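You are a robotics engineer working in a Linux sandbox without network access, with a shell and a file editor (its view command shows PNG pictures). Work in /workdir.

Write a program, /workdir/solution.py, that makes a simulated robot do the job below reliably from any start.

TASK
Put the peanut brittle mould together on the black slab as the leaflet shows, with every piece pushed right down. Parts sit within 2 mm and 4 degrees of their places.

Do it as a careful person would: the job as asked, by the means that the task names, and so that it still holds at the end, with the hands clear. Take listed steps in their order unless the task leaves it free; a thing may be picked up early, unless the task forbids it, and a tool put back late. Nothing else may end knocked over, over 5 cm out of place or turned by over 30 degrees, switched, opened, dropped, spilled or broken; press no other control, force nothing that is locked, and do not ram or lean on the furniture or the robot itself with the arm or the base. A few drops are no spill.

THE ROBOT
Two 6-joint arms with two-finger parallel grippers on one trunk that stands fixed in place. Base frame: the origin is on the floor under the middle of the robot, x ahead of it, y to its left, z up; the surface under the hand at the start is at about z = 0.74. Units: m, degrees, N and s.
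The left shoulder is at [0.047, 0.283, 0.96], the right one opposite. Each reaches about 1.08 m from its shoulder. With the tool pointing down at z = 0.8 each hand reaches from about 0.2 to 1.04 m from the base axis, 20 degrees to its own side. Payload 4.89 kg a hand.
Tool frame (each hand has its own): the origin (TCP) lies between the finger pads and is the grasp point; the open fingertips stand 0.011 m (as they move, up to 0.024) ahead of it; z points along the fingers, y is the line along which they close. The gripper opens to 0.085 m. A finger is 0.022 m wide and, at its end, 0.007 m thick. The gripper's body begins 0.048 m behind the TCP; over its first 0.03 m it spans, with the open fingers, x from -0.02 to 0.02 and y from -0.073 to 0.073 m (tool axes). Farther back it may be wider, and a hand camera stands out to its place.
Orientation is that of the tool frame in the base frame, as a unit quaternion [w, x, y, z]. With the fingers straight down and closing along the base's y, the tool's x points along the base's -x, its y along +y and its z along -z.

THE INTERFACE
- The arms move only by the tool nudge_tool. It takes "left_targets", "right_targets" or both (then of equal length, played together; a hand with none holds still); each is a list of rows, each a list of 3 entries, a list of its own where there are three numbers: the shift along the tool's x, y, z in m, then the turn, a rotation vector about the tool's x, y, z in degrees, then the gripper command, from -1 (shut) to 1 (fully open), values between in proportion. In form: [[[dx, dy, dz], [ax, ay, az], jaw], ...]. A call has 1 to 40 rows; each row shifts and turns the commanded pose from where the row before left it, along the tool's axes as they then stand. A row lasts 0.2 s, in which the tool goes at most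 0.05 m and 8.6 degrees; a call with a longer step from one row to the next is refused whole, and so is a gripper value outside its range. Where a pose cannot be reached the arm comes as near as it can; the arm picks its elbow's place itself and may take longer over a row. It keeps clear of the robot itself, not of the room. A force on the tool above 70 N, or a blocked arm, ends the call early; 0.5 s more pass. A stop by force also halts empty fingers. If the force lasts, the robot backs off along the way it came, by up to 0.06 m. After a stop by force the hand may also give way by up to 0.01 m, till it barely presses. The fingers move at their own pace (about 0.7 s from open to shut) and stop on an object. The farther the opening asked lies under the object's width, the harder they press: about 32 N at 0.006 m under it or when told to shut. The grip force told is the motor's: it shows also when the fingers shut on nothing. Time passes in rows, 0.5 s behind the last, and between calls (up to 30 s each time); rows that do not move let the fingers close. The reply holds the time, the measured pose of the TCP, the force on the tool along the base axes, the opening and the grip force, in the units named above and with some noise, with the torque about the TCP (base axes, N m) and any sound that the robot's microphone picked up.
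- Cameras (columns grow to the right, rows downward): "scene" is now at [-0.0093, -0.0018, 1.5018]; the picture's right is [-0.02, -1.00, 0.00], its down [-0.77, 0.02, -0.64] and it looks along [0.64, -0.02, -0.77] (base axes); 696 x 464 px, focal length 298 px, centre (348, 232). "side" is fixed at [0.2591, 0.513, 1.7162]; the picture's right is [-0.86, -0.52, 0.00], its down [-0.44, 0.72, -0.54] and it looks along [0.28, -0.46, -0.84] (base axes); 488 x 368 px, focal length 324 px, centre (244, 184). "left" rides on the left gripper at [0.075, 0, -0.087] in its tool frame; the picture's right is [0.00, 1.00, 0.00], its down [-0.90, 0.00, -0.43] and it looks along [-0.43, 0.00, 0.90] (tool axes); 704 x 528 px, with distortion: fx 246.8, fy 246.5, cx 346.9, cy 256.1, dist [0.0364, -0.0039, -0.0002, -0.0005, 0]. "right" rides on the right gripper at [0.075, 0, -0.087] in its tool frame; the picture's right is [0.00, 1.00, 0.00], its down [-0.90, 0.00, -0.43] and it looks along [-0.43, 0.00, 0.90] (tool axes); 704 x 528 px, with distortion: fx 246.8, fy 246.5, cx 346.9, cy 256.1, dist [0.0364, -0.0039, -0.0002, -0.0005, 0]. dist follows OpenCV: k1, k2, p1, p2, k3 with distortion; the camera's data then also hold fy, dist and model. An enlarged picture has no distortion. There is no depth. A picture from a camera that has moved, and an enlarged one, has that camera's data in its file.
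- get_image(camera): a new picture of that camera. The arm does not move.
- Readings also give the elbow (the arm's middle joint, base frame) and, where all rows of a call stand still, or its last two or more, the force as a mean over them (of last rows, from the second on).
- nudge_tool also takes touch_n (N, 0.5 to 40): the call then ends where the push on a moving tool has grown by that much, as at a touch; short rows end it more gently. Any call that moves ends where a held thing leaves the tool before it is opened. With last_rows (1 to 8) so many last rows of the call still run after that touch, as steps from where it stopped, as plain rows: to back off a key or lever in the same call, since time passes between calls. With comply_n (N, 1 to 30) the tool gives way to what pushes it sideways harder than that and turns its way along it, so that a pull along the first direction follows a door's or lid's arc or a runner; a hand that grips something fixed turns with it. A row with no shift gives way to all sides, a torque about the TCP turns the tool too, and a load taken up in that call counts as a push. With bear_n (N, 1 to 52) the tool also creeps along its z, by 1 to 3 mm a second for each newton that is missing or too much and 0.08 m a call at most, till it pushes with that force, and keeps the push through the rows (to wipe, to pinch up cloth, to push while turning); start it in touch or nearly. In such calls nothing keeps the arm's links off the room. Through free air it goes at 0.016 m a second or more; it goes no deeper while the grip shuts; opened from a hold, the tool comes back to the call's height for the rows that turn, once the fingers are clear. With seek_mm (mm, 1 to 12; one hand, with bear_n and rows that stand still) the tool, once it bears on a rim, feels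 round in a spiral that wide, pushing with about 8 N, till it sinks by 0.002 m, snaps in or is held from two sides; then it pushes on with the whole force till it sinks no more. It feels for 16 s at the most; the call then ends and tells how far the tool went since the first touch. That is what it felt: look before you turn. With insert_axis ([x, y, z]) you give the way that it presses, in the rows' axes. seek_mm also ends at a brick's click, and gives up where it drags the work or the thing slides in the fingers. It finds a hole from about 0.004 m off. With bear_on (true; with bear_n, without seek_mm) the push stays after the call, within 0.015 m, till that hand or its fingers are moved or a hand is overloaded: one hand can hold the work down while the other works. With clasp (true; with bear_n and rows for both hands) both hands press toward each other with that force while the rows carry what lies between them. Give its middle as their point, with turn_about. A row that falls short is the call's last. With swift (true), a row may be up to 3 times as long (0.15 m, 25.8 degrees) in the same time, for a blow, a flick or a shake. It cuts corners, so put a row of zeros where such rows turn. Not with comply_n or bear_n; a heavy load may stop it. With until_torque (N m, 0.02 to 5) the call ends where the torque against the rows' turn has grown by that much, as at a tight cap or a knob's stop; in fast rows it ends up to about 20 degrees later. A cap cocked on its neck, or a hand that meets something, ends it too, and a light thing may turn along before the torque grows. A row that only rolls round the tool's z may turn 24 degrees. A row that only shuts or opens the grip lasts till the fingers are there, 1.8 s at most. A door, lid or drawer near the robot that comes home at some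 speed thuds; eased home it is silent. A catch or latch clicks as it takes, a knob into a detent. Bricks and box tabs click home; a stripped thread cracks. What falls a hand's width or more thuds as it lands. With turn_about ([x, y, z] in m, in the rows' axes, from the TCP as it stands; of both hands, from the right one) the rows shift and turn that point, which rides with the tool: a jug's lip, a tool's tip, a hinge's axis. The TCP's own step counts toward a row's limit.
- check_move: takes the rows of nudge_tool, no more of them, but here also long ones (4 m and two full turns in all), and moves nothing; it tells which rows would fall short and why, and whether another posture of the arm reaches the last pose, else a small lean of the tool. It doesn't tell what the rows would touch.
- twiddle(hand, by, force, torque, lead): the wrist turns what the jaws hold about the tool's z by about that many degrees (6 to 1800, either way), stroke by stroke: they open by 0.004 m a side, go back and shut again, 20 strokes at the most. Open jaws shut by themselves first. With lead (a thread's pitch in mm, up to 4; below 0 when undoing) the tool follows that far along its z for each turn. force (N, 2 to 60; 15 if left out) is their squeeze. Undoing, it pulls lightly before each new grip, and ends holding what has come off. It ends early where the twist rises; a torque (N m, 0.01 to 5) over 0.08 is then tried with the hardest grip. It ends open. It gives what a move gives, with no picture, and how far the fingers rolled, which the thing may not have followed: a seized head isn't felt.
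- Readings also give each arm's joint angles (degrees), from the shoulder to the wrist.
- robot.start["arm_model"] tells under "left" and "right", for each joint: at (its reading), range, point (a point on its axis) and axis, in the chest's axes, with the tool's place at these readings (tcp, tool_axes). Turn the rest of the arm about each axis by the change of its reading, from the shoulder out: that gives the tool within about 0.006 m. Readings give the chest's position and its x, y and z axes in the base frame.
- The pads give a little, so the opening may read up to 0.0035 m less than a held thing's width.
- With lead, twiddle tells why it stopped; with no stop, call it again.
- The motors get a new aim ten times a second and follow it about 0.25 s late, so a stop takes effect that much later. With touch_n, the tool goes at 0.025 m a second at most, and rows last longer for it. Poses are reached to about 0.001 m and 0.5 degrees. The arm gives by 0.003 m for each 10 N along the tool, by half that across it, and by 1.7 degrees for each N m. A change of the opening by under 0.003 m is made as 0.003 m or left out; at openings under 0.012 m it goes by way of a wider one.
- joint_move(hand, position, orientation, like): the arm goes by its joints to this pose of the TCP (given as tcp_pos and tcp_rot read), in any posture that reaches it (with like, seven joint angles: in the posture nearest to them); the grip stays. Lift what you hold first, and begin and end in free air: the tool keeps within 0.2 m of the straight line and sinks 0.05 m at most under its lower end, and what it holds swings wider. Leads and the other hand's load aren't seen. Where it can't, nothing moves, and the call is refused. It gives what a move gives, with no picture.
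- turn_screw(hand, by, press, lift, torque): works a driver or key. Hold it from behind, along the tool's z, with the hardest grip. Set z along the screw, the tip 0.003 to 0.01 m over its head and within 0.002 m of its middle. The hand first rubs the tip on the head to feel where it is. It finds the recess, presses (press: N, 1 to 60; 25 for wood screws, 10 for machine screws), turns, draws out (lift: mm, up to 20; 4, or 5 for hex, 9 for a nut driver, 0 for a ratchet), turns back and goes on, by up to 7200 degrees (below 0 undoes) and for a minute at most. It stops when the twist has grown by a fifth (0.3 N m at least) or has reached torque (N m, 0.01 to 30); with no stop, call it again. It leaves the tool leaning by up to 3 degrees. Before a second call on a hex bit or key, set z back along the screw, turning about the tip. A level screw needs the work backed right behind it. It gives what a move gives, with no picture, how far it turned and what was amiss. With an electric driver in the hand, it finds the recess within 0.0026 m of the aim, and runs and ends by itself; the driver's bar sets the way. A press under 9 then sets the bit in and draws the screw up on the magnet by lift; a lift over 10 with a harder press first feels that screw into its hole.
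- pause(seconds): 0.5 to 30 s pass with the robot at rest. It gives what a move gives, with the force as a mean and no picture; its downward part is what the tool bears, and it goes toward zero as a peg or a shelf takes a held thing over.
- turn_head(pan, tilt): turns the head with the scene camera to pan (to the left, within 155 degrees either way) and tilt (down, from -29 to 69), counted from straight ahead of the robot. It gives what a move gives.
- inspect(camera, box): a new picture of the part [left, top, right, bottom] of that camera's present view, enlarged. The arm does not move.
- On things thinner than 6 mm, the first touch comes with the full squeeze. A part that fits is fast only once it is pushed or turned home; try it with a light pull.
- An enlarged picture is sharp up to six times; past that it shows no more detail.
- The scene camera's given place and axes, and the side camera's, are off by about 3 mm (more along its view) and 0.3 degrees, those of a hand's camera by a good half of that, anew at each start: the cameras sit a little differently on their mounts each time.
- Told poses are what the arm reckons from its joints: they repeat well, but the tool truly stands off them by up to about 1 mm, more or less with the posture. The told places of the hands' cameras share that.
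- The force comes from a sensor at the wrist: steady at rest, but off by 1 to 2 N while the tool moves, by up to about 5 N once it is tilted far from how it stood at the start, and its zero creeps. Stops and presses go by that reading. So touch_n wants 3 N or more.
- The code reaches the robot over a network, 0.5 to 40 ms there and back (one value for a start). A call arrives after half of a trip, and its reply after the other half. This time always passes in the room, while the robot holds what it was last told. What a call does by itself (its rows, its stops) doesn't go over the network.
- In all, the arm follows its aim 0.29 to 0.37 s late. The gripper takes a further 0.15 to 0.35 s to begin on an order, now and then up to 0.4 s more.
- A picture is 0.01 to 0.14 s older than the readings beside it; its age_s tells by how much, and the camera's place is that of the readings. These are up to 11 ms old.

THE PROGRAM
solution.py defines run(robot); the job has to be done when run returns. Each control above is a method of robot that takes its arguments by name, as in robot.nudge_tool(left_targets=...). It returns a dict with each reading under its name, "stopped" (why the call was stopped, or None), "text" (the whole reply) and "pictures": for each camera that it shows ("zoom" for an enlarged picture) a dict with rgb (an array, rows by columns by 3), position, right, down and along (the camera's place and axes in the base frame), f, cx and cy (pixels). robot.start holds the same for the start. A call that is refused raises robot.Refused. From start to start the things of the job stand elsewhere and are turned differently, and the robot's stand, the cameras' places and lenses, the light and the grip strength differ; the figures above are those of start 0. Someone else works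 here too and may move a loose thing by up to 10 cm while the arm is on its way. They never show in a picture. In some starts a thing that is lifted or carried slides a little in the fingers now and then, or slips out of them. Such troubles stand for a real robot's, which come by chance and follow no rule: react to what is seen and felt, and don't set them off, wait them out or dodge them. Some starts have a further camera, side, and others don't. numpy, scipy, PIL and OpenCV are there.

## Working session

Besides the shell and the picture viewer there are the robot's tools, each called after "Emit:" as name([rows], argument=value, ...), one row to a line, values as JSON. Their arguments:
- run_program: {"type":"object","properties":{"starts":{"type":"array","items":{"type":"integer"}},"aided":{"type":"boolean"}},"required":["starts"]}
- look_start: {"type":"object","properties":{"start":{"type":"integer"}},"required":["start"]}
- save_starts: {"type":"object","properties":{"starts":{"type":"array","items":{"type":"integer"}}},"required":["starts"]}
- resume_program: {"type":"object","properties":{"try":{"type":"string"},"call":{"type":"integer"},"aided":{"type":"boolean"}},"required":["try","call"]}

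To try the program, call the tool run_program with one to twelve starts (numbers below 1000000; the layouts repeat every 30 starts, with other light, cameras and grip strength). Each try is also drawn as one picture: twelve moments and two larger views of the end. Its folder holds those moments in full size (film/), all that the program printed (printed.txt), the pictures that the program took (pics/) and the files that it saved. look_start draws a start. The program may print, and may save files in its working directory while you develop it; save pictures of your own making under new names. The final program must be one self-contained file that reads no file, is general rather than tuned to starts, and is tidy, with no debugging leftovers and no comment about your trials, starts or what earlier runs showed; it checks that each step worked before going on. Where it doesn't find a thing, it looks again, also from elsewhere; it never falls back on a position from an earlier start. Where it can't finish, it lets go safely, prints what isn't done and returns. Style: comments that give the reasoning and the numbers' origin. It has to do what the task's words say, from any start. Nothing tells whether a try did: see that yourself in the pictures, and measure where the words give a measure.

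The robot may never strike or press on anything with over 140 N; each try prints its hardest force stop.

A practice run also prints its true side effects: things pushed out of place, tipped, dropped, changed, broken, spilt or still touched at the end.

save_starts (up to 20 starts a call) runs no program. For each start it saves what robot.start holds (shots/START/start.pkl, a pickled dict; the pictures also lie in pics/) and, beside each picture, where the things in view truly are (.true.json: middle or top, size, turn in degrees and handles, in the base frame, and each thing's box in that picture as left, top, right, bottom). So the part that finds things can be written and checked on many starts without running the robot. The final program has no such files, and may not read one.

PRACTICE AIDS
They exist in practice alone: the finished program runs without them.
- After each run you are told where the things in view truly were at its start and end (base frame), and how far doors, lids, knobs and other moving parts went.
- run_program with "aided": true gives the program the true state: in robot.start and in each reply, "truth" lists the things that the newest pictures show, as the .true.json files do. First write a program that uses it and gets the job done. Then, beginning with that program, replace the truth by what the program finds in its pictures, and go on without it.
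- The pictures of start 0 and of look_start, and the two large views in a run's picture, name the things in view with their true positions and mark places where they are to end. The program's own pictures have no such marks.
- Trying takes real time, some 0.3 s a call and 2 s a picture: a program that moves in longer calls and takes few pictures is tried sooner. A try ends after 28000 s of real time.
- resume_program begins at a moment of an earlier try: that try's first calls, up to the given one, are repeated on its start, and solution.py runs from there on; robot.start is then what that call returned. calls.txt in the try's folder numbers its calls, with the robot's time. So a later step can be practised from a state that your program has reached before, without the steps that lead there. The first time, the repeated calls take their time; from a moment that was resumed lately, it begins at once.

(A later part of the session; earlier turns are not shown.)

```bash
cd /workdir; cat dev/src/f_job.py
```

```text
# ------------------------------------------------------------------------------------ the table

HIGH = TABLE_Z + 0.33      # a TCP at this height passes over the leaflet, which is 0.265 tall
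CARRY_Z = TABLE_Z + 0.065  # a carried piece's lowest point: 19 mm over the mould, and a short fall


class Seat:
    """A piece's place on the slab.

    `bearer` is the kind of piece whose notches take its two ends.  On its way down it first meets
    something `entry` mm above its place, and below `guided` mm nothing but friction can stop it.
    """

    def __init__(self, shape, x, y, yaw, bearer, entry, guided):
        self.shape, self.bearer, self.entry, self.guided = shape, bearer, entry * MM, guided * MM
        self.T = pose((x, y, SLAB.half[2] + HEIGHT / 2), turn(Z * yaw))


# The leaflet's order.  A rail's grooves are on its +y side, so these yaws turn them inward.
# A long divider slides half way down the walls' slots before its own notches meet the walls.
SEATS = ([Seat(RAIL, 0, side * PIN_Y, yaw, None, 20, 16) for side, yaw in ((1, 180), (-1, 0))]
         + [Seat(WALL, x, 0, 90, RAIL, 28, 26) for x in (-WALL_X, WALL_X)]
         + [Seat(LONG, 0, y, 0, WALL, 28, 12) for y in (LONG_Y, -LONG_Y)]
         + [Seat(SHORT, x, 0, 90, RAIL, 28, 25) for x in SHORT_XS])


def twins(shape):
    """The turns after which a piece looks the same."""
    return np.eye(4), pose(R=turn((Y if shape is RAIL else Z) * 180))


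def patch(centre, half):
    """The corners of a level rectangle, to frame a picture."""
    return centre + CORNERS[::2] * (*half, 0)


class Workplace:
    """What is known to be on the table, how to move among it and how to look at it."""

    def __init__(self, robot):
        self.robot, self.readings = robot, dict(robot.start)
        self.left, self.right = self.hands = [Hand(robot, side, self.readings) for side in ("left", "right")]
        self.room, self.leaflet = [TABLE], []
        self.slab, self.boards, self.loose, self.seated = None, {}, [], {}
        self.surveys = 0

    def other(self, hand):
        return self.right if hand is self.left else self.left

    def hand_for(self, point):
        """The hand on that side of the slab, unless it is full."""
        hand = self.left if point[1] > self.slab.centre[1] else self.right
        return self.other(hand) if hand.held else hand

    def bodies(self, but=None):
        return [body for body in (self.slab, *self.boards.values(), *self.loose, *self.seated.values())
                if body is not but]

    def obstacles(self, but=None):
        return (self.room + self.leaflet + placed(self.slab.T, PINS)
                + [part for body in self.bodies(but) for part in body.boxes()])

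    def missing(self, shape):
        at_hand = [*self.loose, *self.seated.values(), *(hand.held for hand in self.hands if hand.held)]
        return sum(seat.shape is shape for seat in SEATS) - sum(body.shape is shape for body in at_hand)

    # ------------------------------------------------------------------------------------ moving

    def route(self, hand, goal):
        """The first of some ever higher and wider ways to the goal that touches nothing."""
        start, moving, other = hand.pose, hand.boxes(), self.other(hand)
        fixed = self.obstacles() + placed(other.pose, other.boxes())
        room = min(0.01, *(clearance(placed(T, moving), fixed) - MM for T in (start, goal)))
        ways = [[goal]]
        for z in (TABLE_Z + 0.12, TABLE_Z + 0.2, HIGH):
            up, over = (shifted(T, Z * max(z - T[2, 3], 0)) for T in (start, goal))
            ways += [[up, goal], [over, goal], [up, over, goal],
                     [up, shifted(up, -0.07 * X), shifted(over, -0.07 * X), over, goal]]
        for goals in ways:
            way = hand.plan(goals, 0.03 if hand.held else 0.045)
            if way and all(clearance(placed(T, moving), fixed, 0.011) > room for T in way[0]):
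                return way[0]
        return None

    def travel(self, hand, *goals, rest=0):
        """Go to the first of these poses that can be reached; the arm needs two rows to come to rest."""
        for goal in goals:
            way = hand.plan([goal]) and self.route(hand, goal)
            if way:
                stopped = hand.play(way, rest)
                if stopped or gap_between(hand.pose, goal)[0] > 0.01:
                    raise Trouble(f"the {hand.side} arm did not get there: {stopped}")
                return
        raise Trouble(f"no way for the {hand.side} arm to {goals[0][:3, 3].round(2)}")

    def park(self, hand):
        """Out of the other hand's way; a piece is kept low, in case it falls."""
        place = np.array([0.42, self.slab.centre[1] + (0.36 if hand is self.left else -0.5),
                          TABLE_Z + 0.12 if hand.held else HIGH])
        if np.linalg.norm(hand.pose[:3, 3] - place) > 0.05:
            self.travel(hand, *(pose(place - hand.outward * less * Y, DOWN) for less in (0, 0.04)))

    # ----------------------------------------------------------------------------------- looking

    def view(self, hand, eye, target, half):
        """Look at a patch of the table from `eye`, or from nearer the arm's home if need be."""
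        hand.opening = FULL_GAP
        home = unit(np.array([0.5, 0.2 * hand.outward, HIGH + 0.1]) - eye)
        self.travel(hand, *(hand.aimed(eye + home * by, target) for by in np.arange(0, 0.25, 0.03)), rest=2)
        return hand.look(patch(target, half), self.leaflet)

    def spot_slab(self):
        """Roughly, with the head's camera; with the head turned if the first picture won't do."""
        picture = self.readings["pictures"].get("scene")
        grippers = [(T, half + 0.008) for hand in self.hands for T, half in placed(hand.pose, gripper_boxes(hand.gap))]
        for pan in (0, 20, -20, None):
            self.slab = picture and find_plate(View(picture, hidden_by=grippers), SLAB, blackness, (0.65, 0), (0.35, 0.5))
            if self.slab:
                return
            if pan is None:
                raise Trouble("the slab is nowhere to be seen")
            self.robot.turn_head(pan=pan, tilt=50)
            picture = self.robot.get_image(camera="scene")["pictures"]["scene"]

    def follow_slab(self, guess, views, reach):
        """Measure the slab; what is on it has gone along with it."""
        slab = Body(SLAB, guess.T)
        fit([(slab, ON_TABLE)], views, self.bodies(but=self.slab), reach)
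        for body in self.seated.values():
            body.T = slab.T @ inverse(self.slab.T) @ body.T
        self.slab = slab

    def find_slab(self, hand):
        """From a wide view above it, which also shows the camera's colour cast: the slab is grey."""
        self.park(self.other(hand))
        hand.opening = FULL_GAP
        self.travel(hand, pose((*self.slab.centre[:2] + (-0.03, 0.06 * hand.outward), HIGH), DOWN), rest=2)
        view = hand.look(hidden_by=self.leaflet)
        self.follow_slab(find_plate(view, SLAB, blackness, self.slab.centre[:2], (0.3, 0.3)) or self.slab, [view], 15 * MM)
        log('slab', show(self.slab), np.round(support(self.slab, [view], self.bodies()), 2))
        if min(support(self.slab, [view], self.bodies())) < 0.25:
            raise Trouble("the slab is not to be seen", self.slab.centre)
        if not self.seated:
            colours, valid, _ = view.overhead(TABLE_Z + 2 * SLAB.half[2], self.slab.centre[:2], (0.06, 0.06), 2 * MM)
            grey = np.median(colours[valid], axis=0) * hand.cast
            hand.cast = grey / grey.mean()
        return view

    def find_room(self, view):
        """The leaflet behind the slab and the wall left of the table; unseen, they count as close."""
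        hand, (x, y, _) = self.left, self.slab.centre
        front = free_table(view, self.slab.centre + 0.125 * X, 0, 0.2, 0.1) or x + 0.15
        self.leaflet = [box((front + 0.1, y, TABLE_Z + 0.135), (0.105, 0.27, 0.135))]
        self.travel(hand, pose((x - 0.08, y + 0.28, HIGH), DOWN), rest=2)
        edge = free_table(hand.look(), self.slab.centre + (-0.1, 0.47, 0), 1, 0.4, 0.15) or y + 0.55
        self.room = [TABLE, box((0.6, edge + 0.11, 1), (2, 0.1, 1))]
        hand.y_limit = edge - 0.045  # the wrist's housings are that thick
        log('room', round(front - x, 3), round(edge - y, 3))

    def survey(self, place, half=(0.19, 0.21)):
        """Bring up to date what lies loose in a patch of the table.  Returns the views."""
        centre, hand = np.array([*place[:2], TABLE_Z + 0.02]), self.hand_for(place)
        self.park(self.other(hand))
        # From a triangle, as any straight edge lies well across two of its sides; a new one each time.
        self.surveys += 1
        views = [self.view(hand, centre + 1.8 * half[1] * (turn(Z * angle) @ (0.26, 0, 1) - 0.1 * X), centre, half)
                 for angle in 47 * self.surveys + np.array([0, 120, 240])]
        keep('survey', views, self)

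        def in_patch(body):
            return np.all(np.abs(body.centre - centre)[:2] < np.array(half) - 0.04)

        for shape in (RAIL_BOARD, DIVIDER_BOARD):
            board = self.boards.get(shape)
            if board is None or (in_patch(board) and min(support(board, views, self.bodies())) < 0.4):
                board = find_plate(views[0], shape, yellowness, centre[:2], (0.3, 0.3))
                if board:
                    fit([(board, ON_TABLE)], views, reach=12 * MM)
                    log('board', show(board), np.round(support(board, views), 2))
                    if min(support(board, views)) > 0.42:
                        self.boards[shape] = board
        for piece in [piece for piece in self.loose if in_patch(piece)]:
            fit([(piece, SURVEYED)], views, self.bodies())
            piece.merit = merit(piece, views, self.bodies())
            if piece.merit < LIKELY:
                log('   gone', show(piece), round(piece.merit, 1))
                self.loose.remove(piece)
        for piece in find_pieces(views, [shape for shape in OFF_MIDDLE if self.missing(shape) > 0], self.bodies()):
            log('   found', show(piece), round(piece.merit, 1))
            self.loose.append(piece)
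        for piece in sorted(self.loose, key=lambda piece: piece.merit):
            if self.missing(piece.shape) < 0:
                self.loose.remove(piece)
        return views

    def search(self, shape, near):
        """Survey one patch after the other for missing pieces; not for long while others are at hand."""
        places = [self.slab.centre + (dx, dy, 0) for dx, dy in
                  ((0.02, 0.36), (0, 0), (0.02, -0.36), (-0.18, 0.18), (-0.18, -0.18), (0, -0.6))]
        for count, place in enumerate([near, *sorted(places, key=lambda place: np.linalg.norm(place - near))]):
            if not self.missing(shape) or (count > 1 and any(piece.shape is shape for piece in self.loose)):
                return
            self.survey(place)

    # ------------------------------------------------------------------------ checking the mould

    def misfit(self, piece, seat):
        """How far a piece's corners are off their places in the seat, sideways and upward."""
        ideal = CORNERS * piece.shape.half
        offs = [apply(inverse(self.slab.T @ seat.T) @ piece.T @ twin, ideal) - ideal for twin in twins(piece.shape)]
        off = min(offs, key=np.linalg.norm)
        return np.abs(off[:, :2]).max(), off[:, 2].max()

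    def shows(self, body, views):
        """Whether the views have its edges, as far as nothing hides them."""
        return (edge_responses(body, views, self.bodies())[0] - 0.25).sum() >= 0

    def check_mould(self, views):
        """Measure the mould anew; returns the seats that look empty or whose pieces are off."""
        keep('mould', views, self)
        self.follow_slab(self.slab, views, 6 * MM)
        sigma = (0.7, 0.7, 0.1, 0.3, 0.05, 0.3) if len(views) == 1 else (0.7, 0.7, 2, 0.3, 1, 0.3)  # one shows no depth
        fit([(self.slab, UNMOVED)] + [(body, sigma) for body in self.seated.values()], views, self.bodies(),
            3 * MM, [(view, ARM_ERROR) for view in views])
        log('mould', np.round(support(self.slab, views, self.bodies()), 2), *['%s(%.1f %.1f|%.2f)' % (b.shape.name[0], *np.array(self.misfit(b, s)) / MM, support(b, views, self.bodies())[0]) for s, b in self.seated.items()])
        wrong = []
        for seat, body in self.seated.items():
            if not self.shows(body, views) or np.greater(self.misfit(body, seat), (2.5 * MM, 1.8 * MM)).any():
                wrong.append(seat)
        return wrong
```

```bash
cd /workdir; cat dev/src/g_job.py
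```

```text
# -------------------------------------------------------------------------------------- the job

# Where to try a piece that stands on a rim, in mm along and across it.  Chamfers take up about
# 1.5 mm, and a piece can have slid 4 mm lengthwise in the fingers.
PECKS = ((0, 0), (0, 1.5), (0, -1.5), (2.5, 0), (5, 0), (-2.5, 0), (-5, 0), (0, 0))


class Job(Workplace):
    """The steps that put the pieces into the mould."""

    def __init__(self, robot):
        super().__init__(robot)
        self.prepared = False
        self.last_seen = {}  # for each kind of piece, where to look first for a missing one
        self.botched = []    # tool poses of grasps that failed

    # -------------------------------------------------------------------------------- picking up

    def best_grasp(self, piece, hand, dearest):
        """The cheapest grasp with room for the fingers that the arm can reach, if under `dearest`."""
        fixed = [part for part in self.obstacles(but=piece) if clearance([part], piece.boxes(), 0.2) < 0.2]
        above = hand.plan([pose((0.5, piece.centre[1] * 0.7, HIGH), DOWN)])
        out_of_reach = set()
        for cost, hold, opening in grasps(piece, hand):
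            if cost >= dearest:
                return None
            T, width = piece.T @ hold, width_between_pads(piece.shape, inverse(hold))
            key = (*hold[:3, :2].round(2).flat, hold[0, 3].round(3))
            if (key in out_of_reach or any(np.less(gap_between(T, other), (0.008, 20)).all() for other in self.botched[-3:])
                    or any(clearance(placed(T, gripper_boxes(gap) + [CAMERA_BOX]), fixed, 0.002) < MM for gap in (opening, width))):
                continue
            if above and hand.plan([T @ pose(-0.12 * Z), T, shifted(T, 0.07 * Z)], 0.08, (above[0][-1], above[1])):
                return cost, hold, opening
            out_of_reach.add(key)
        return None

    def choose(self, shape):
        """The piece that is in the way, or else easiest to take, with its hand and grasp."""
        best, dearest = None, 60
        pieces = [piece for piece in self.loose if piece.shape is shape]
        for piece in sorted(pieces, key=lambda piece: np.linalg.norm(piece.centre - self.slab.centre)):
            raised = placed(pose(6 * MM * Z), piece.boxes())
            covered = clearance(raised, [part for other in self.loose if other is not piece for part in other.boxes()] + [TABLE]) < -MM
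            on_slab = clearance(piece.boxes(), [(self.slab.T, SLAB.half + (0, 0, 0.1))]) < 0
            near = self.hand_for(piece.centre)
            for hand in (near, self.other(near)):
                extra = (20 * covered + 20 * (not on_slab) + 2 * (hand is not near)
                         + 10 * np.linalg.norm(piece.centre - self.slab.centre))
                grasp = self.best_grasp(piece, hand, dearest - extra)
                if grasp:
                    dearest, best = grasp[0] + extra, (hand, piece, *grasp[1:])
        if best is None:
            self.botched = []
            raise Trouble(f"no {shape.name} can be " + ("got hold of" if pieces else "seen"), pieces[0].centre if pieces else None)
        log('choose', best[0].side, show(best[1]), 'cost', round(dearest, 1), 'hold', (best[2][:3, 3] / MM).round(), best[2][:3, 2].round(2), round(best[3], 3))
        return best

    def measure(self, hand, piece, sigma, reach):
        """Fit a piece in a new picture, and make sure that it is where it was thought to be."""
        other = self.other(hand)
        view = hand.look(envelope(piece, 0.012).corners, self.leaflet + placed(other.pose, gripper_boxes(other.gap)))
        keep('measure', [view], self)
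        log('   measure', end=' ') or setattr(self, 'before', piece.T)
        fit([(piece, sigma)], [view], self.bodies(), reach)
        log(show(piece), 'moved', (apply(inverse(self.before), piece.centre) / MM).round(1), np.round([*support(piece, [view], self.bodies()), material(piece, [view], self.bodies())], 2))
        if support(piece, [view], self.bodies())[0] < 0.35 or not (other.held or material(piece, [view], self.bodies()) > 0.4):
            raise Trouble(f"the {piece.shape.name} is not where it was", piece.centre)

    def take(self, hand, piece, hold, opening):
        """Close in on a piece, looking twice on the way since it may get moved, and shut on it."""
        hand.opening = FULL_GAP
        self.travel(hand, piece.T @ hold @ pose(-0.12 * Z), rest=2)
        self.measure(hand, piece, SURVEYED, 5 * MM)
        hand.opening = opening
        hand.move(piece.T @ hold @ pose(-0.035 * Z), rest=3)
        self.measure(hand, piece, (1, 1, 0.5, 0.3, 0.3, 0.5), 3 * MM)
        width = width_between_pads(piece.shape, inverse(hold))
        depth = np.abs(hold[:3, 2]) @ piece.shape.half + hold[:3, 3] @ hold[:3, 2] + fingertip(width)
        # The fingers grow longer as they shut; for flat steel they go down till they meet the ground.
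        growth = fingertip(width) - fingertip(opening)
        goal = piece.T @ hold @ pose(Z * (growth + 7 * MM) * (depth < MM))
        hand.move(piece.T @ hold @ pose(-(depth + 4 * MM) * Z), touch_n=5)
        if hand.feel(goal[:3, 3] - hand.pose[:3, 3], 4):
            short = (inverse(hand.pose) @ piece.T @ hold)[2, 3]
            log('   touched, short by', round(short / MM, 1))
            if short > 4 * MM:
                raise Trouble("the fingers met something on their way down", piece.centre)
            hand.shift(-hand.pose[:3, 2] * np.floor(growth / MM) * MM)
        hand.set_opening(0)
        log('   shut', hand.gap, hand.force, (inverse(hand.pose) @ piece.T)[:3, 3].round(4))
        if not 0.5 * width < hand.gap < width + 2.5 * MM:
            raise Trouble(f"the fingers did not get the {piece.shape.name}", piece.centre)
        hand.held, hand.grip = piece, squared(inverse(hand.pose) @ piece.T)

    def pick(self, shape):
        self.search(shape, self.last_seen[shape])
        hand, piece, hold, opening = self.choose(shape)
        self.park(self.other(hand))
        self.botched.append(piece.T @ hold)
        try:
            self.take(hand, piece, hold, opening)
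        finally:  # it is in the hand now, or has to be looked for anew
            self.loose.remove(piece)
        self.lift(hand)
        self.botched.pop()
        return hand

    def lift(self, hand):
        rise = max(CARRY_Z - hand.held.corners[:, 2].min(), 0.02)
        if hand.shift(rise * Z, step=0.012):
            raise Trouble(f"the {hand.held.shape.name} does not come free", hand.held.centre)

    def set_down(self, hand):
        """Press the held piece on a free bit of table, which also squares it in the fingers."""
        piece, fixed = hand.held, self.obstacles()
        spots = [pose((*self.slab.centre[:2] + (dx, dy * hand.outward), hand.pose[2, 3]), pointing(yaw_of(hand.pose[:3, :3])))
                 for dx in (-0.19, -0.23) for dy in (0.05, 0.15, -0.05, 0.25)]
        drop = apply(spots[0] @ hand.grip, CORNERS * piece.shape.half)[:, 2].min() - TABLE_Z
        self.travel(hand, *sorted(spots, key=lambda spot: -clearance(placed(shifted(spot, -drop * Z), hand.boxes()), fixed[1:], 0.015)))
        hand.shift(-(drop - 0.02) * Z, step=0.012)
        if not hand.feel(-0.03 * Z, 14):
            raise Trouble("the table is not where it should be")
        R = piece.T[:3, :3]
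        axis = np.abs(R[2]).argmax()
        piece.T = pose((*piece.centre[:2], TABLE_Z + piece.shape.half[axis]), swing(R[:, axis] * np.sign(R[2, axis]), Z) @ R)
        log('   set down', ((inverse(hand.grip) @ inverse(hand.pose) @ piece.T)[:3, 3] / MM).round(1))
        hand.grip = inverse(hand.pose) @ piece.T

    # ------------------------------------------------------------------------------ handing over

    def hand_over(self, giver):
        """Pass the piece on, a quarter turn nearer to being held by its top and its middle."""
        taker, piece = self.other(giver), giver.held
        shape, face, given = piece.shape, face_held(giver.grip), inverse(giver.grip)[0, 3]
        away = -np.copysign(1, given)
        if face[1]:
            faces, along = (Z, -Z) if shape is RAIL else (Z,), away * max(APART - abs(given), 0)
        else:
            faces, along = (Y, -Y), away * (APART + MM)
        self.park(taker)
        options = []
        for new, camera_side, spin in itertools.product(faces, (1, -1), (0, -15, 15, -30, 30)):
            # The piece points away from the robot and each hand leans 45 degrees to its own side.
            up, side = unit(face + new), unit(face - new) * giver.outward
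            T = pose((self.slab.centre[0] - 0.13, self.slab.centre[1], TABLE_Z + 0.1),
                     turn(Z * spin) @ np.array([np.cross(side, up), side, up]))
            hold = hold_on(shape, new, along, camera_side, DEEP if new[2] else 0.012)
            offer, accept = T @ inverse(giver.grip), T @ hold
            options.append((abs(spin) + (abs(yaw_of(offer[:3, :3])) + abs(yaw_of(accept[:3, :3]))) / 6, offer, accept, hold))
        for _, offer, accept, hold in sorted(options, key=lambda option: option[0]):
            if giver.plan([offer]) and taker.plan([accept @ pose(-0.12 * Z), accept]):
                break
        else:
            raise Trouble("the hands cannot meet")
        log('hand over', giver.side, face, round(given, 3), 'yaws', round(yaw_of(offer[:3, :3])), round(yaw_of(accept[:3, :3])))
        self.travel(giver, offer)
        self.take(taker, piece, hold, width_between_pads(shape, inverse(hold)) + 0.018)
        giver.held = None
        giver.set_opening(giver.gap + 0.016)
        giver.move(giver.pose @ pose(-0.08 * Z))
        self.park(giver)
        return taker

    # -------------------------------------------------------------------------------- putting in

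    def target(self, seat):
        """Where a piece has to go: the pieces that take its ends have play of their own."""
        ideal = self.slab.T @ seat.T
        ends = apply(ideal, np.outer((-1, 1), seat.shape.half[0] * X))
        bearers = [(self.slab.T @ other.T, body) for other, body in self.seated.items() if other.shape is seat.bearer]
        for end in ends if bearers else ():
            place, body = min(bearers, key=lambda bearer: np.linalg.norm(bearer[0][:3, 3] - end))
            end[:] = apply(body.T @ inverse(place), end)
        return pose((*ends.mean(0)[:2], ideal[2, 3]), turn(Z * heading(ends[1] - ends[0])))

    def line_up(self, hand, seat):
        """The tool's pose with the piece right down in its seat, from one picture of both.

        The camera is in the piece's middle plane, so what counts most is seen best: how far the
        piece is to the side of its grooves.  Errors of arm and camera are the same for both.
        """
        piece, target = hand.held, self.target(seat)
        upright = [hand.grip @ twin for twin in twins(piece.shape) if (hand.grip @ twin)[2, 2] < 0]
        hand.grip = min(upright, key=lambda grip: abs(yaw_of((target @ inverse(grip))[:3, :3])))
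        # The camera sees 0.12 m along the piece.  A near end is held back from its groove, so that
        # both show plainly; for a far end the hand goes on till the camera sees its place.
        end = hand.grip[0, 3] + piece.shape.half[0]
        over = shifted(target, Z * (CARRY_Z + HEIGHT / 2 - target[2, 3])) @ inverse(hand.grip)
        self.travel(hand, over @ pose(X * (-0.012 if end < 0.1 else end - 0.095)), rest=2)
        view = hand.look(apply(hand.pose, patch(np.array([0.07, 0, 0.05]), (0.07, 0.09))), self.leaflet)
        keep('line_up', [view], self)
        told = view.T
        mould = list(self.seated.values()) if seat.bearer else [self.slab]
        others = self.bodies() + [envelope(piece, 2 * MM)]
        fit([(body, UNMOVED) for body in mould], [view], others, 3 * MM, [(view, ARM_ERROR)])
        met = np.concatenate([edge_responses(body, [view], others)[0] for body in mould]).mean()
        to_told = told @ inverse(view.T)
        piece.T = inverse(to_told) @ hand.pose @ hand.grip
        log('   line up: arm', ((apply(to_told, piece.centre) - piece.centre) / MM).round(2), turn_of(to_told[:3, :3]).round(2), 'met', round(met, 2)) or setattr(self, 'before', piece.T)
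        plain = piece.shape.wooden or end < 0.1  # the glints in steel slots are no guide lengthwise
        if plain:
            slide(piece, [view], 6 * MM)
        fit([(piece, (2 if plain else 0.1, 0.7, 1.5, 0.05, 0.3, 0.3))], [view], reach=1.5 * MM)
        log('      in hand', (apply(inverse(self.before), piece.centre) / MM).round(2), turn_of((inverse(self.before) @ piece.T)[:3, :3]).round(2), np.round(support(piece, [view]), 2))
        if met < 0.4 or support(piece, [view])[0] < 0.3:
            raise Trouble(f"the {piece.shape.name} or its seat does not show as it should", self.slab.centre)
        hand.grip = inverse(hand.pose) @ to_told @ piece.T
        return to_told @ target @ inverse(hand.grip)

    def insert(self, hand, seat):
        """Bring the held piece into its seat and let go of it there.

        From some 15 N on a piece slides in the fingers, so these pushes stay below that.  The fits
        are snug: a piece that is partly in is not pulled out, as its neighbours would come along.
        """
        piece, down = hand.held, self.line_up(hand, seat)

        def height():
            return hand.pose[2, 3] - down[2, 3]

        for _ in range(2):  # the second move makes up for the arm's friction
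            hand.move(shifted(down, Z * (seat.entry + 6 * MM)), step=4 * MM, rest=1, touch_n=6)
        hemmed_in = 0
        for count, peck in enumerate(PECKS):
            if count:
                hand.shift(2 * MM * Z)
                if hand.feel((apply(down, np.array([*peck, 0]) * MM) - hand.pose[:3, 3]) * (1, 1, 0), 5, MM):
                    log('   hemmed in', peck, ((inverse(down) @ hand.pose)[:2, 3] / MM).round(2))
                    hemmed_in += 1
            hand.feel(Z * (seat.guided - 8 * MM - height()), 9, MM)
            log('   down to', round(height() / MM, 1), hand.force, ((inverse(down) @ hand.pose)[:2, 3] / MM).round(2), turn_of((inverse(down) @ hand.pose)[:3, :3]).round(2), hand.readings[hand.side + '_torque'])
            if height() < seat.guided or hemmed_in > 3:
                break
        else:
            raise Trouble(f"the {piece.shape.name} does not go in", self.slab.centre)
        for _ in range(3):
            if height() > 4 * MM:
                hand.feel(Z * (-5 * MM - height()), 13, 1.5 * MM)
                log('   on to', round(height() / MM, 1), hand.force, ((inverse(down) @ hand.pose)[:2, 3] / MM).round(2))
        high = height() > 4 * MM
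        piece.T, hand.held = self.target(seat), None
        self.seated[seat] = piece
        hand.set_opening(hand.gap + 0.013)
        hand.shift(0.04 * Z)
        if high:
            self.press(hand, seat, 0)

    def press(self, hand, seat, along):
        """Press on a piece with the shut fingers; how far they get shows whether it is right down."""
        place, now = self.slab.T @ seat.T, yaw_of(hand.pose[:3, :3])
        tip = apply(place, (along, -3.5 * MM, HEIGHT / 2 + fingertip(0)))  # one finger's middle on it
        above = pose(tip + 0.035 * Z, pointing(now + wrap(heading(place[:3, 0]) - now, 180)))
        hand.opening = 0
        self.travel(hand, above, above @ pose(R=turn(Z * 180)))
        if hand.gap > 1.5 * MM:
            hand.set_opening(0)
        for force in (10, 25, 40):
            hand.feel(Z * (tip[2] - 8 * MM - force * 0.3 * MM - hand.pose[2, 3]), force, 3 * MM if force < 20 else 1.5 * MM)
            proud = hand.pose[2, 3] - tip[2]
            log('   pressed: proud', round(proud / MM, 2), hand.force)
            if proud < 0.9 * MM:
                break
        hand.shift(Z * max(0.035 - proud, 0.01))
        return abs(proud) < 1.6 * MM

    def press_home(self, hand, seat):
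        """Press on both ends, clear of the pieces that cross it; True if it is right down."""
        reach = (seat.shape.half[0] - 0.032) * np.copysign(1, apply(inverse(self.slab.T @ seat.T), hand.pose[:3, 3])[0])
        return all([self.press(hand, seat, along) for along in (reach, -reach)])

    # --------------------------------------------------------------------------------- the whole

    def prepare(self):
        self.spot_slab()
        for hand in self.hands:
            hand.calibrate()
        self.find_room(self.find_slab(self.left))
        self.find_slab(self.right)
        for side, shapes in ((-1, (WALL, SHORT)), (1, (RAIL, LONG))):
            place = self.slab.centre + (0.02, 0.36 * side, 0)
            self.last_seen.update(dict.fromkeys(shapes, place))
            self.survey(place, (0.2, 0.23))
        self.prepared = True

    def install(self, seat):
        hand = next((hand for hand in self.hands if hand.held), None) or self.pick(seat.shape)
        if hand.held.shape is not seat.shape:  # an earlier piece has come out again
            self.put_away(hand)
            return
        while not ready_for_seat(seat.shape, hand.grip):
            hand = self.hand_over(hand)
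        self.park(self.other(hand))
        self.insert(hand, seat)
        down = self.press_home(hand, seat)
        view = self.view(hand, self.slab.centre + (-0.02, 0, 0.27), self.slab.centre + 0.02 * Z, (0.11, 0.16))
        if self.check_mould([view]) or not down:
            raise Trouble("the mould is not as it should be", self.slab.centre)

    def put_away(self, hand):
        self.set_down(hand)
        self.loose.append(hand.held)
        hand.held = None
        self.back_off(hand)

    def back_off(self, hand):
        if hand.pose[2, 3] < TABLE_Z + 0.2:
            hand.set_opening(min(max(hand.gap + 0.012 * (hand.opening == 0), hand.opening), FULL_GAP))
            hand.move(hand.pose @ pose(-0.07 * Z))

    def mend_mould(self):
        """Look at the mould from three sides; what looks off is pressed, and given up if it feels off."""
        hand = self.hand_for(self.slab.centre)
        self.find_slab(hand)
        views = self.survey(self.slab.centre, (0.15, 0.19))
        for seat in self.check_mould(views):
            piece = self.seated[seat]
            if self.shows(piece, views) and self.misfit(piece, seat)[0] > 4 * MM:
                self.loose.append(self.seated.pop(seat))
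                continue
            piece.T = self.slab.T @ seat.T
            if not self.press_home(hand, seat):
                del self.seated[seat]
                self.last_seen[seat.shape] = self.slab.centre
        for seat, piece in itertools.product(SEATS, list(self.loose)):
            if seat not in self.seated and piece.shape is seat.shape and np.less(self.misfit(piece, seat), (2 * MM, 0.022)).all():
                if self.press_home(hand, seat):
                    self.loose.remove(piece)
                    self.seated[seat], piece.T = piece, self.slab.T @ seat.T

    def recover(self, where):
        """Get the hands clear, and look again at the place of a trouble."""
        for hand in sorted(self.hands, key=lambda hand: bool(hand.held)):
            if hand.held:
                self.lift(hand)
            else:
                self.back_off(hand)
        if where is None:
            return
        holder = next((hand for hand in self.hands if hand.held), None)
        if holder and ready_for_seat(holder.held.shape, holder.grip):
            self.set_down(holder)
            self.lift(holder)
        if np.linalg.norm((where - self.slab.centre)[:2]) < 0.1:
            self.mend_mould()
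        elif not holder:
            self.survey(where)

    def next_seat(self):
        return next((seat for seat in SEATS if seat not in self.seated), None)

    def assemble(self):
        """Work through the seats; a trouble is met by a new look and a new try, six times in a row."""
        trouble, tries, most = None, 0, 0
        while tries < 7:
            try:
                if not self.prepared:
                    self.prepare()
                elif trouble:
                    self.recover(getattr(trouble, "where", None))
                trouble = None
                while self.next_seat():
                    self.install(self.next_seat())
                    if len(self.seated) > most:
                        tries, most = 0, len(self.seated)
                self.mend_mould()
                if not self.next_seat():
                    return None
            except (Trouble, self.robot.Refused) as caught:
                log('TROUBLE', caught)
                trouble = caught
                if getattr(trouble, "where", None) is not None and self.prepared and self.next_seat():
                    self.last_seen[self.next_seat().shape] = trouble.where
            tries += 1
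        return trouble or Trouble("a piece does not stay in its seat")

    def withdraw(self):
        """Lay down what is still held and take the hands away."""
        for hand in sorted(self.hands, key=lambda hand: bool(hand.held)):
            try:
                if hand.held:
                    self.lift(hand)
                    self.put_away(hand)
                else:
                    self.back_off(hand)
                if self.slab:
                    self.park(hand)
            except (Trouble, self.robot.Refused) as trouble:
                print(f"The {hand.side} hand could not withdraw: {trouble}")


def run(robot):
    job = Job(robot)
    trouble = job.assemble()
    job.withdraw()
    if trouble:
        print(f"Not done, since {trouble}.  Not in the mould:",
              ", ".join(seat.shape.name for seat in SEATS if seat not in job.seated) or "nothing")
```

```bash
cd /workdir; cat dev/hook.py dev/build.py dev/embed.py dev/x_go.py dev/x_probe.py; cat dev/t10.py; ls runs | tail -30
```

```text
# ---- development hook: records every reply, logs to a file
import pickle as _pk, time as _tm, builtins as _bi, traceback as _tb
_run=run
def log(*a,end='\n'):
    with open('log.txt','a') as f: _bi.print('[%d]'%NCALL,*a,file=f,end=end)
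def show(b):
    R=b.T[:3,:3]
    return '%-13s %s yaw %7.2f pitch %5.2f roll %6.2f'%(b.shape.name,(b.centre*1000).round(1),heading(R[:,0]),np.degrees(np.arcsin(R[2,0])),np.degrees(np.arctan2(R[2,1],R[2,2])))
_K=[]
def state(job):
    d=lambda b:(b.shape.name,b.T.copy())
    return dict(slab=d(job.slab),boards=[d(b) for b in job.boards.values()],leaflet=job.leaflet,loose=[d(b) for b in job.loose],seated={SEATS.index(k):d(b) for k,b in job.seated.items()},room=job.room,
        hands={h.side:dict(correction=h.correction,y_limit=h.y_limit,opening=h.opening,held=h.held and d(h.held),grip=h.grip,pose=h.pose) for h in job.hands})
def keep(tag,views,job):
    _K.append(dict(tag=tag,call=NCALL,views=[(v._n,v.T.copy(),v._hid,v._cast) for v in views],state=state(job)))
_vi=View.__init__
def _vinit(s,picture,correction=np.eye(4),hidden_by=(),cast=1.0):
    _vi(s,picture,correction,hidden_by,cast); s._n=NCALL; s._hid=list(hidden_by); s._cast=cast
View.__init__=_vinit
class _Rec:
    def __init__(s,r): s._r=r; s.start=r.start; s.Refused=r.Refused; s.calls=[('start',{},s._strip(r.start))]; s.t=0
    def _strip(s,d):
        d=dict(d); d['pictures']={k:{a:b for a,b in v.items() if a!='rgb'} for k,v in d.get('pictures',{}).items()}; return d
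    def __getattr__(s,n):
        def f(**k):
            snapshot(); r=getattr(s._r,n)(**k); s.calls.append((n,k,s._strip(r))); s.t=r.get('time_s',s.t)
            global NCALL; NCALL=len(s.calls)-1
            if r.get('stopped') and 'as much as was asked' not in r['stopped']: log('      STOP t',s.t,r['stopped'][:110])
            return r
        return f
NCALL=0
def run(robot):
    rec=_Rec(robot); t=_tm.time(); c=_tm.process_time()
    try: _run(rec)
    except Exception: log(_tb.format_exc()); raise
    finally:
        _pk.dump(rec.calls,open('calls.pkl','wb')); _pk.dump(_K,open('keep.pkl','wb')); _pk.dump(_SNAP,open('snap.pkl','wb')); log('real',round(_tm.time()-t),'cpu',round(_tm.process_time()-c),'sim',rec.t)

# ---- snapshots of the job, one before each call, for resuming
import io as _io
_NAMED=lambda:{**{('shape',s.name):s for s in (RAIL,WALL,LONG,SHORT,SLAB,RAIL_BOARD,DIVIDER_BOARD)},**{('seat',i):s for i,s in enumerate(SEATS)}}
_JOB=[];_SNAP={}
_wi=Workplace.__init__
def _winit(s,robot): _wi(s,robot); _JOB[:]=[s]
Workplace.__init__=_winit
def snapshot():
    if not _JOB: return
    j=_JOB[0]; ids={id(v):k for k,v in _NAMED().items()}
    class P(_pk.Pickler):
        def persistent_id(s,o):
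            if id(o) in ids: return ids[id(o)]
            if o is j.robot: return ('robot',)
            if isinstance(o,type) and o.__name__ in('Body','Hand','Chain','Job','Workplace'): return ('class',o.__name__)
            if isinstance(o,np.ndarray) and o.ndim==3 and o.dtype==np.uint8: return ('rgb',o.shape)
    f=_io.BytesIO(); P(f).dump(j); _SNAP[NCALL]=f.getvalue()
def restore(data,robot):
    named=_NAMED()
    class U(_pk.Unpickler):
        def persistent_load(s,k): return robot if k[0]=='robot' else globals()[k[1]] if k[0]=='class' else np.zeros(k[1],np.uint8) if k[0]=='rgb' else named[k]
    j=U(_io.BytesIO(data)).load(); _JOB[:]=[j]; return j
"""build.py [extra.py]: development build; build.py final: strips the log/keep lines and the hook"""
import glob,sys,re
src=''.join(open(f).read() for f in sorted(glob.glob('/workdir/dev/src/*.py')))
if sys.argv[1:]==['final']:
    src=''.join(l for l in src.splitlines(True) if not re.match(r'\s*(log|keep)\(',l))
else:
    src+=''.join(open('/workdir/dev/'+f).read() for f in sys.argv[1:])+open('/workdir/dev/hook.py').read()
compile(src,'solution.py','exec'); open('/workdir/solution.py','w').write(src); print(len(src.splitlines()),'lines')
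"""embed.py RUN CALL -> x_state.py with STATE (job snapshot) and START (readings so far)"""
import sys,pickle,base64,os,zlib
run='/workdir/runs/'+sys.argv[1]; n=int(sys.argv[2]); rd={}
for _,_,r in pickle.load(open(run+'/calls.pkl','rb'))[:n+1]: rd={**rd,**r,'pictures':{**r['pictures'],**rd.get('pictures',{})}}
st=pickle.load(open(run+'/snap.pkl','rb'))[n] if os.path.exists(run+'/snap.pkl') else b''
enc=lambda b:'zlib.decompress(base64.b64decode(%r))'%base64.b64encode(zlib.compress(b))
open('/workdir/dev/x_state.py','w').write('\nimport base64,zlib,pickle\nSTATE=%s\nSTART=pickle.loads(%s)\n'%(enc(st),enc(pickle.dumps(rd))))

def run(robot):
    job=restore(STATE,robot); job.readings.update(robot.start)
    trouble=job.assemble(); job.withdraw(); print(trouble)

def run(robot):
    job=restore(STATE,robot); job.readings.update(robot.start); h=job.right; seat=SEATS[2]
    def truth(tag):
        r=robot.get_image(camera='scene')
        log(tag,*['%s %s t%s %s |'%(t['name'][:4],t['centre'],t['tilt'],t['foot_top_z']) for t in r['truth'] if t['name'] in('grooved rail','end wall') and abs(t['centre'][1]-0.05)<0.2])
    def rest(p=[]):
        h.play(p,rest=3); return np.array(h.readings['right_mean force']),np.array(h.readings['right_torque'])
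    piece=h.held; down=job.line_up(h,seat)
    for _ in range(2): h.move(shifted(down,Z*0.030),step=4*MM,rest=1)
    h.feel(-0.013*Z,13,MM); truth('in %s'%((inverse(down)@h.pose)[:3,3]/MM).round(1))
    h.held=None; job.seated[seat]=piece; piece.T=job.target(seat); h.set_opening(0.024); truth('released'); h.shift(0.04*Z)
    place=job.slab.T@seat.T
    tip=apply(place,(0,0,HEIGHT/2+fingertip(0)))
    h.opening=0; job.travel(h,pose(tip+0.035*Z,pointing(wrap(heading(place[:3,0]),180))),rest=2); h.feel(-0.03*Z,3,MM); truth('touch %s'%((h.pose[:3,3]-tip)/MM).round(1))
    for k in range(14):
        f=rest([shifted(h.pose,-2*MM*Z)]); truth('%s %s %s'%(((h.pose[:3,3]-tip)/MM).round(1),*f))
        if f[0][2]>16: break
    h.shift(0.04*Z); truth('released')
from dbg import *; L=lib(); from _lib import *
run,side,a,b=sys.argv[1:5]
c=pickle.load(open(f'/workdir/runs/{run}/calls.pkl','rb'))
for i in range(int(a),int(b)+1):
    n,k,r=c[i]
    if side+'_tcp_pos' not in r: print(i,n); continue
    w,x,y,z=r[side+'_tcp_rot']; R=Rotation.from_quat((x,y,z,w)).as_matrix()
    print(i,r['time_s'],len(k.get(side+'_targets',[])),k.get('touch_n'),(np.array(r[side+'_tcp_pos'])*1000).round(1),'F',(R.T@r[side+'_wrist_force']).round(1),'T',(R.T@r[side+'_torque']).round(2),r[side+'_finger_gap'],r[side+'_grasp_force'],(r['stopped'] or '')[:150],[l for l in r['text'].splitlines() if 'sound' in l or 'heard' in l])
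003_start0
004_start0
004_start1
004_start2
004_start3
004_start4
004_start5
005_start0
005_start4
006_start0
007_start0
008_start1
008_start11
008_start12
008_start4
009_start12
010_start0
011_start0
011_start12
012_start0
013_start0
014_start0
015_start0
016_start0
017_start0
018_start0
019_start0
020_start0
021_start0
022_start0
```

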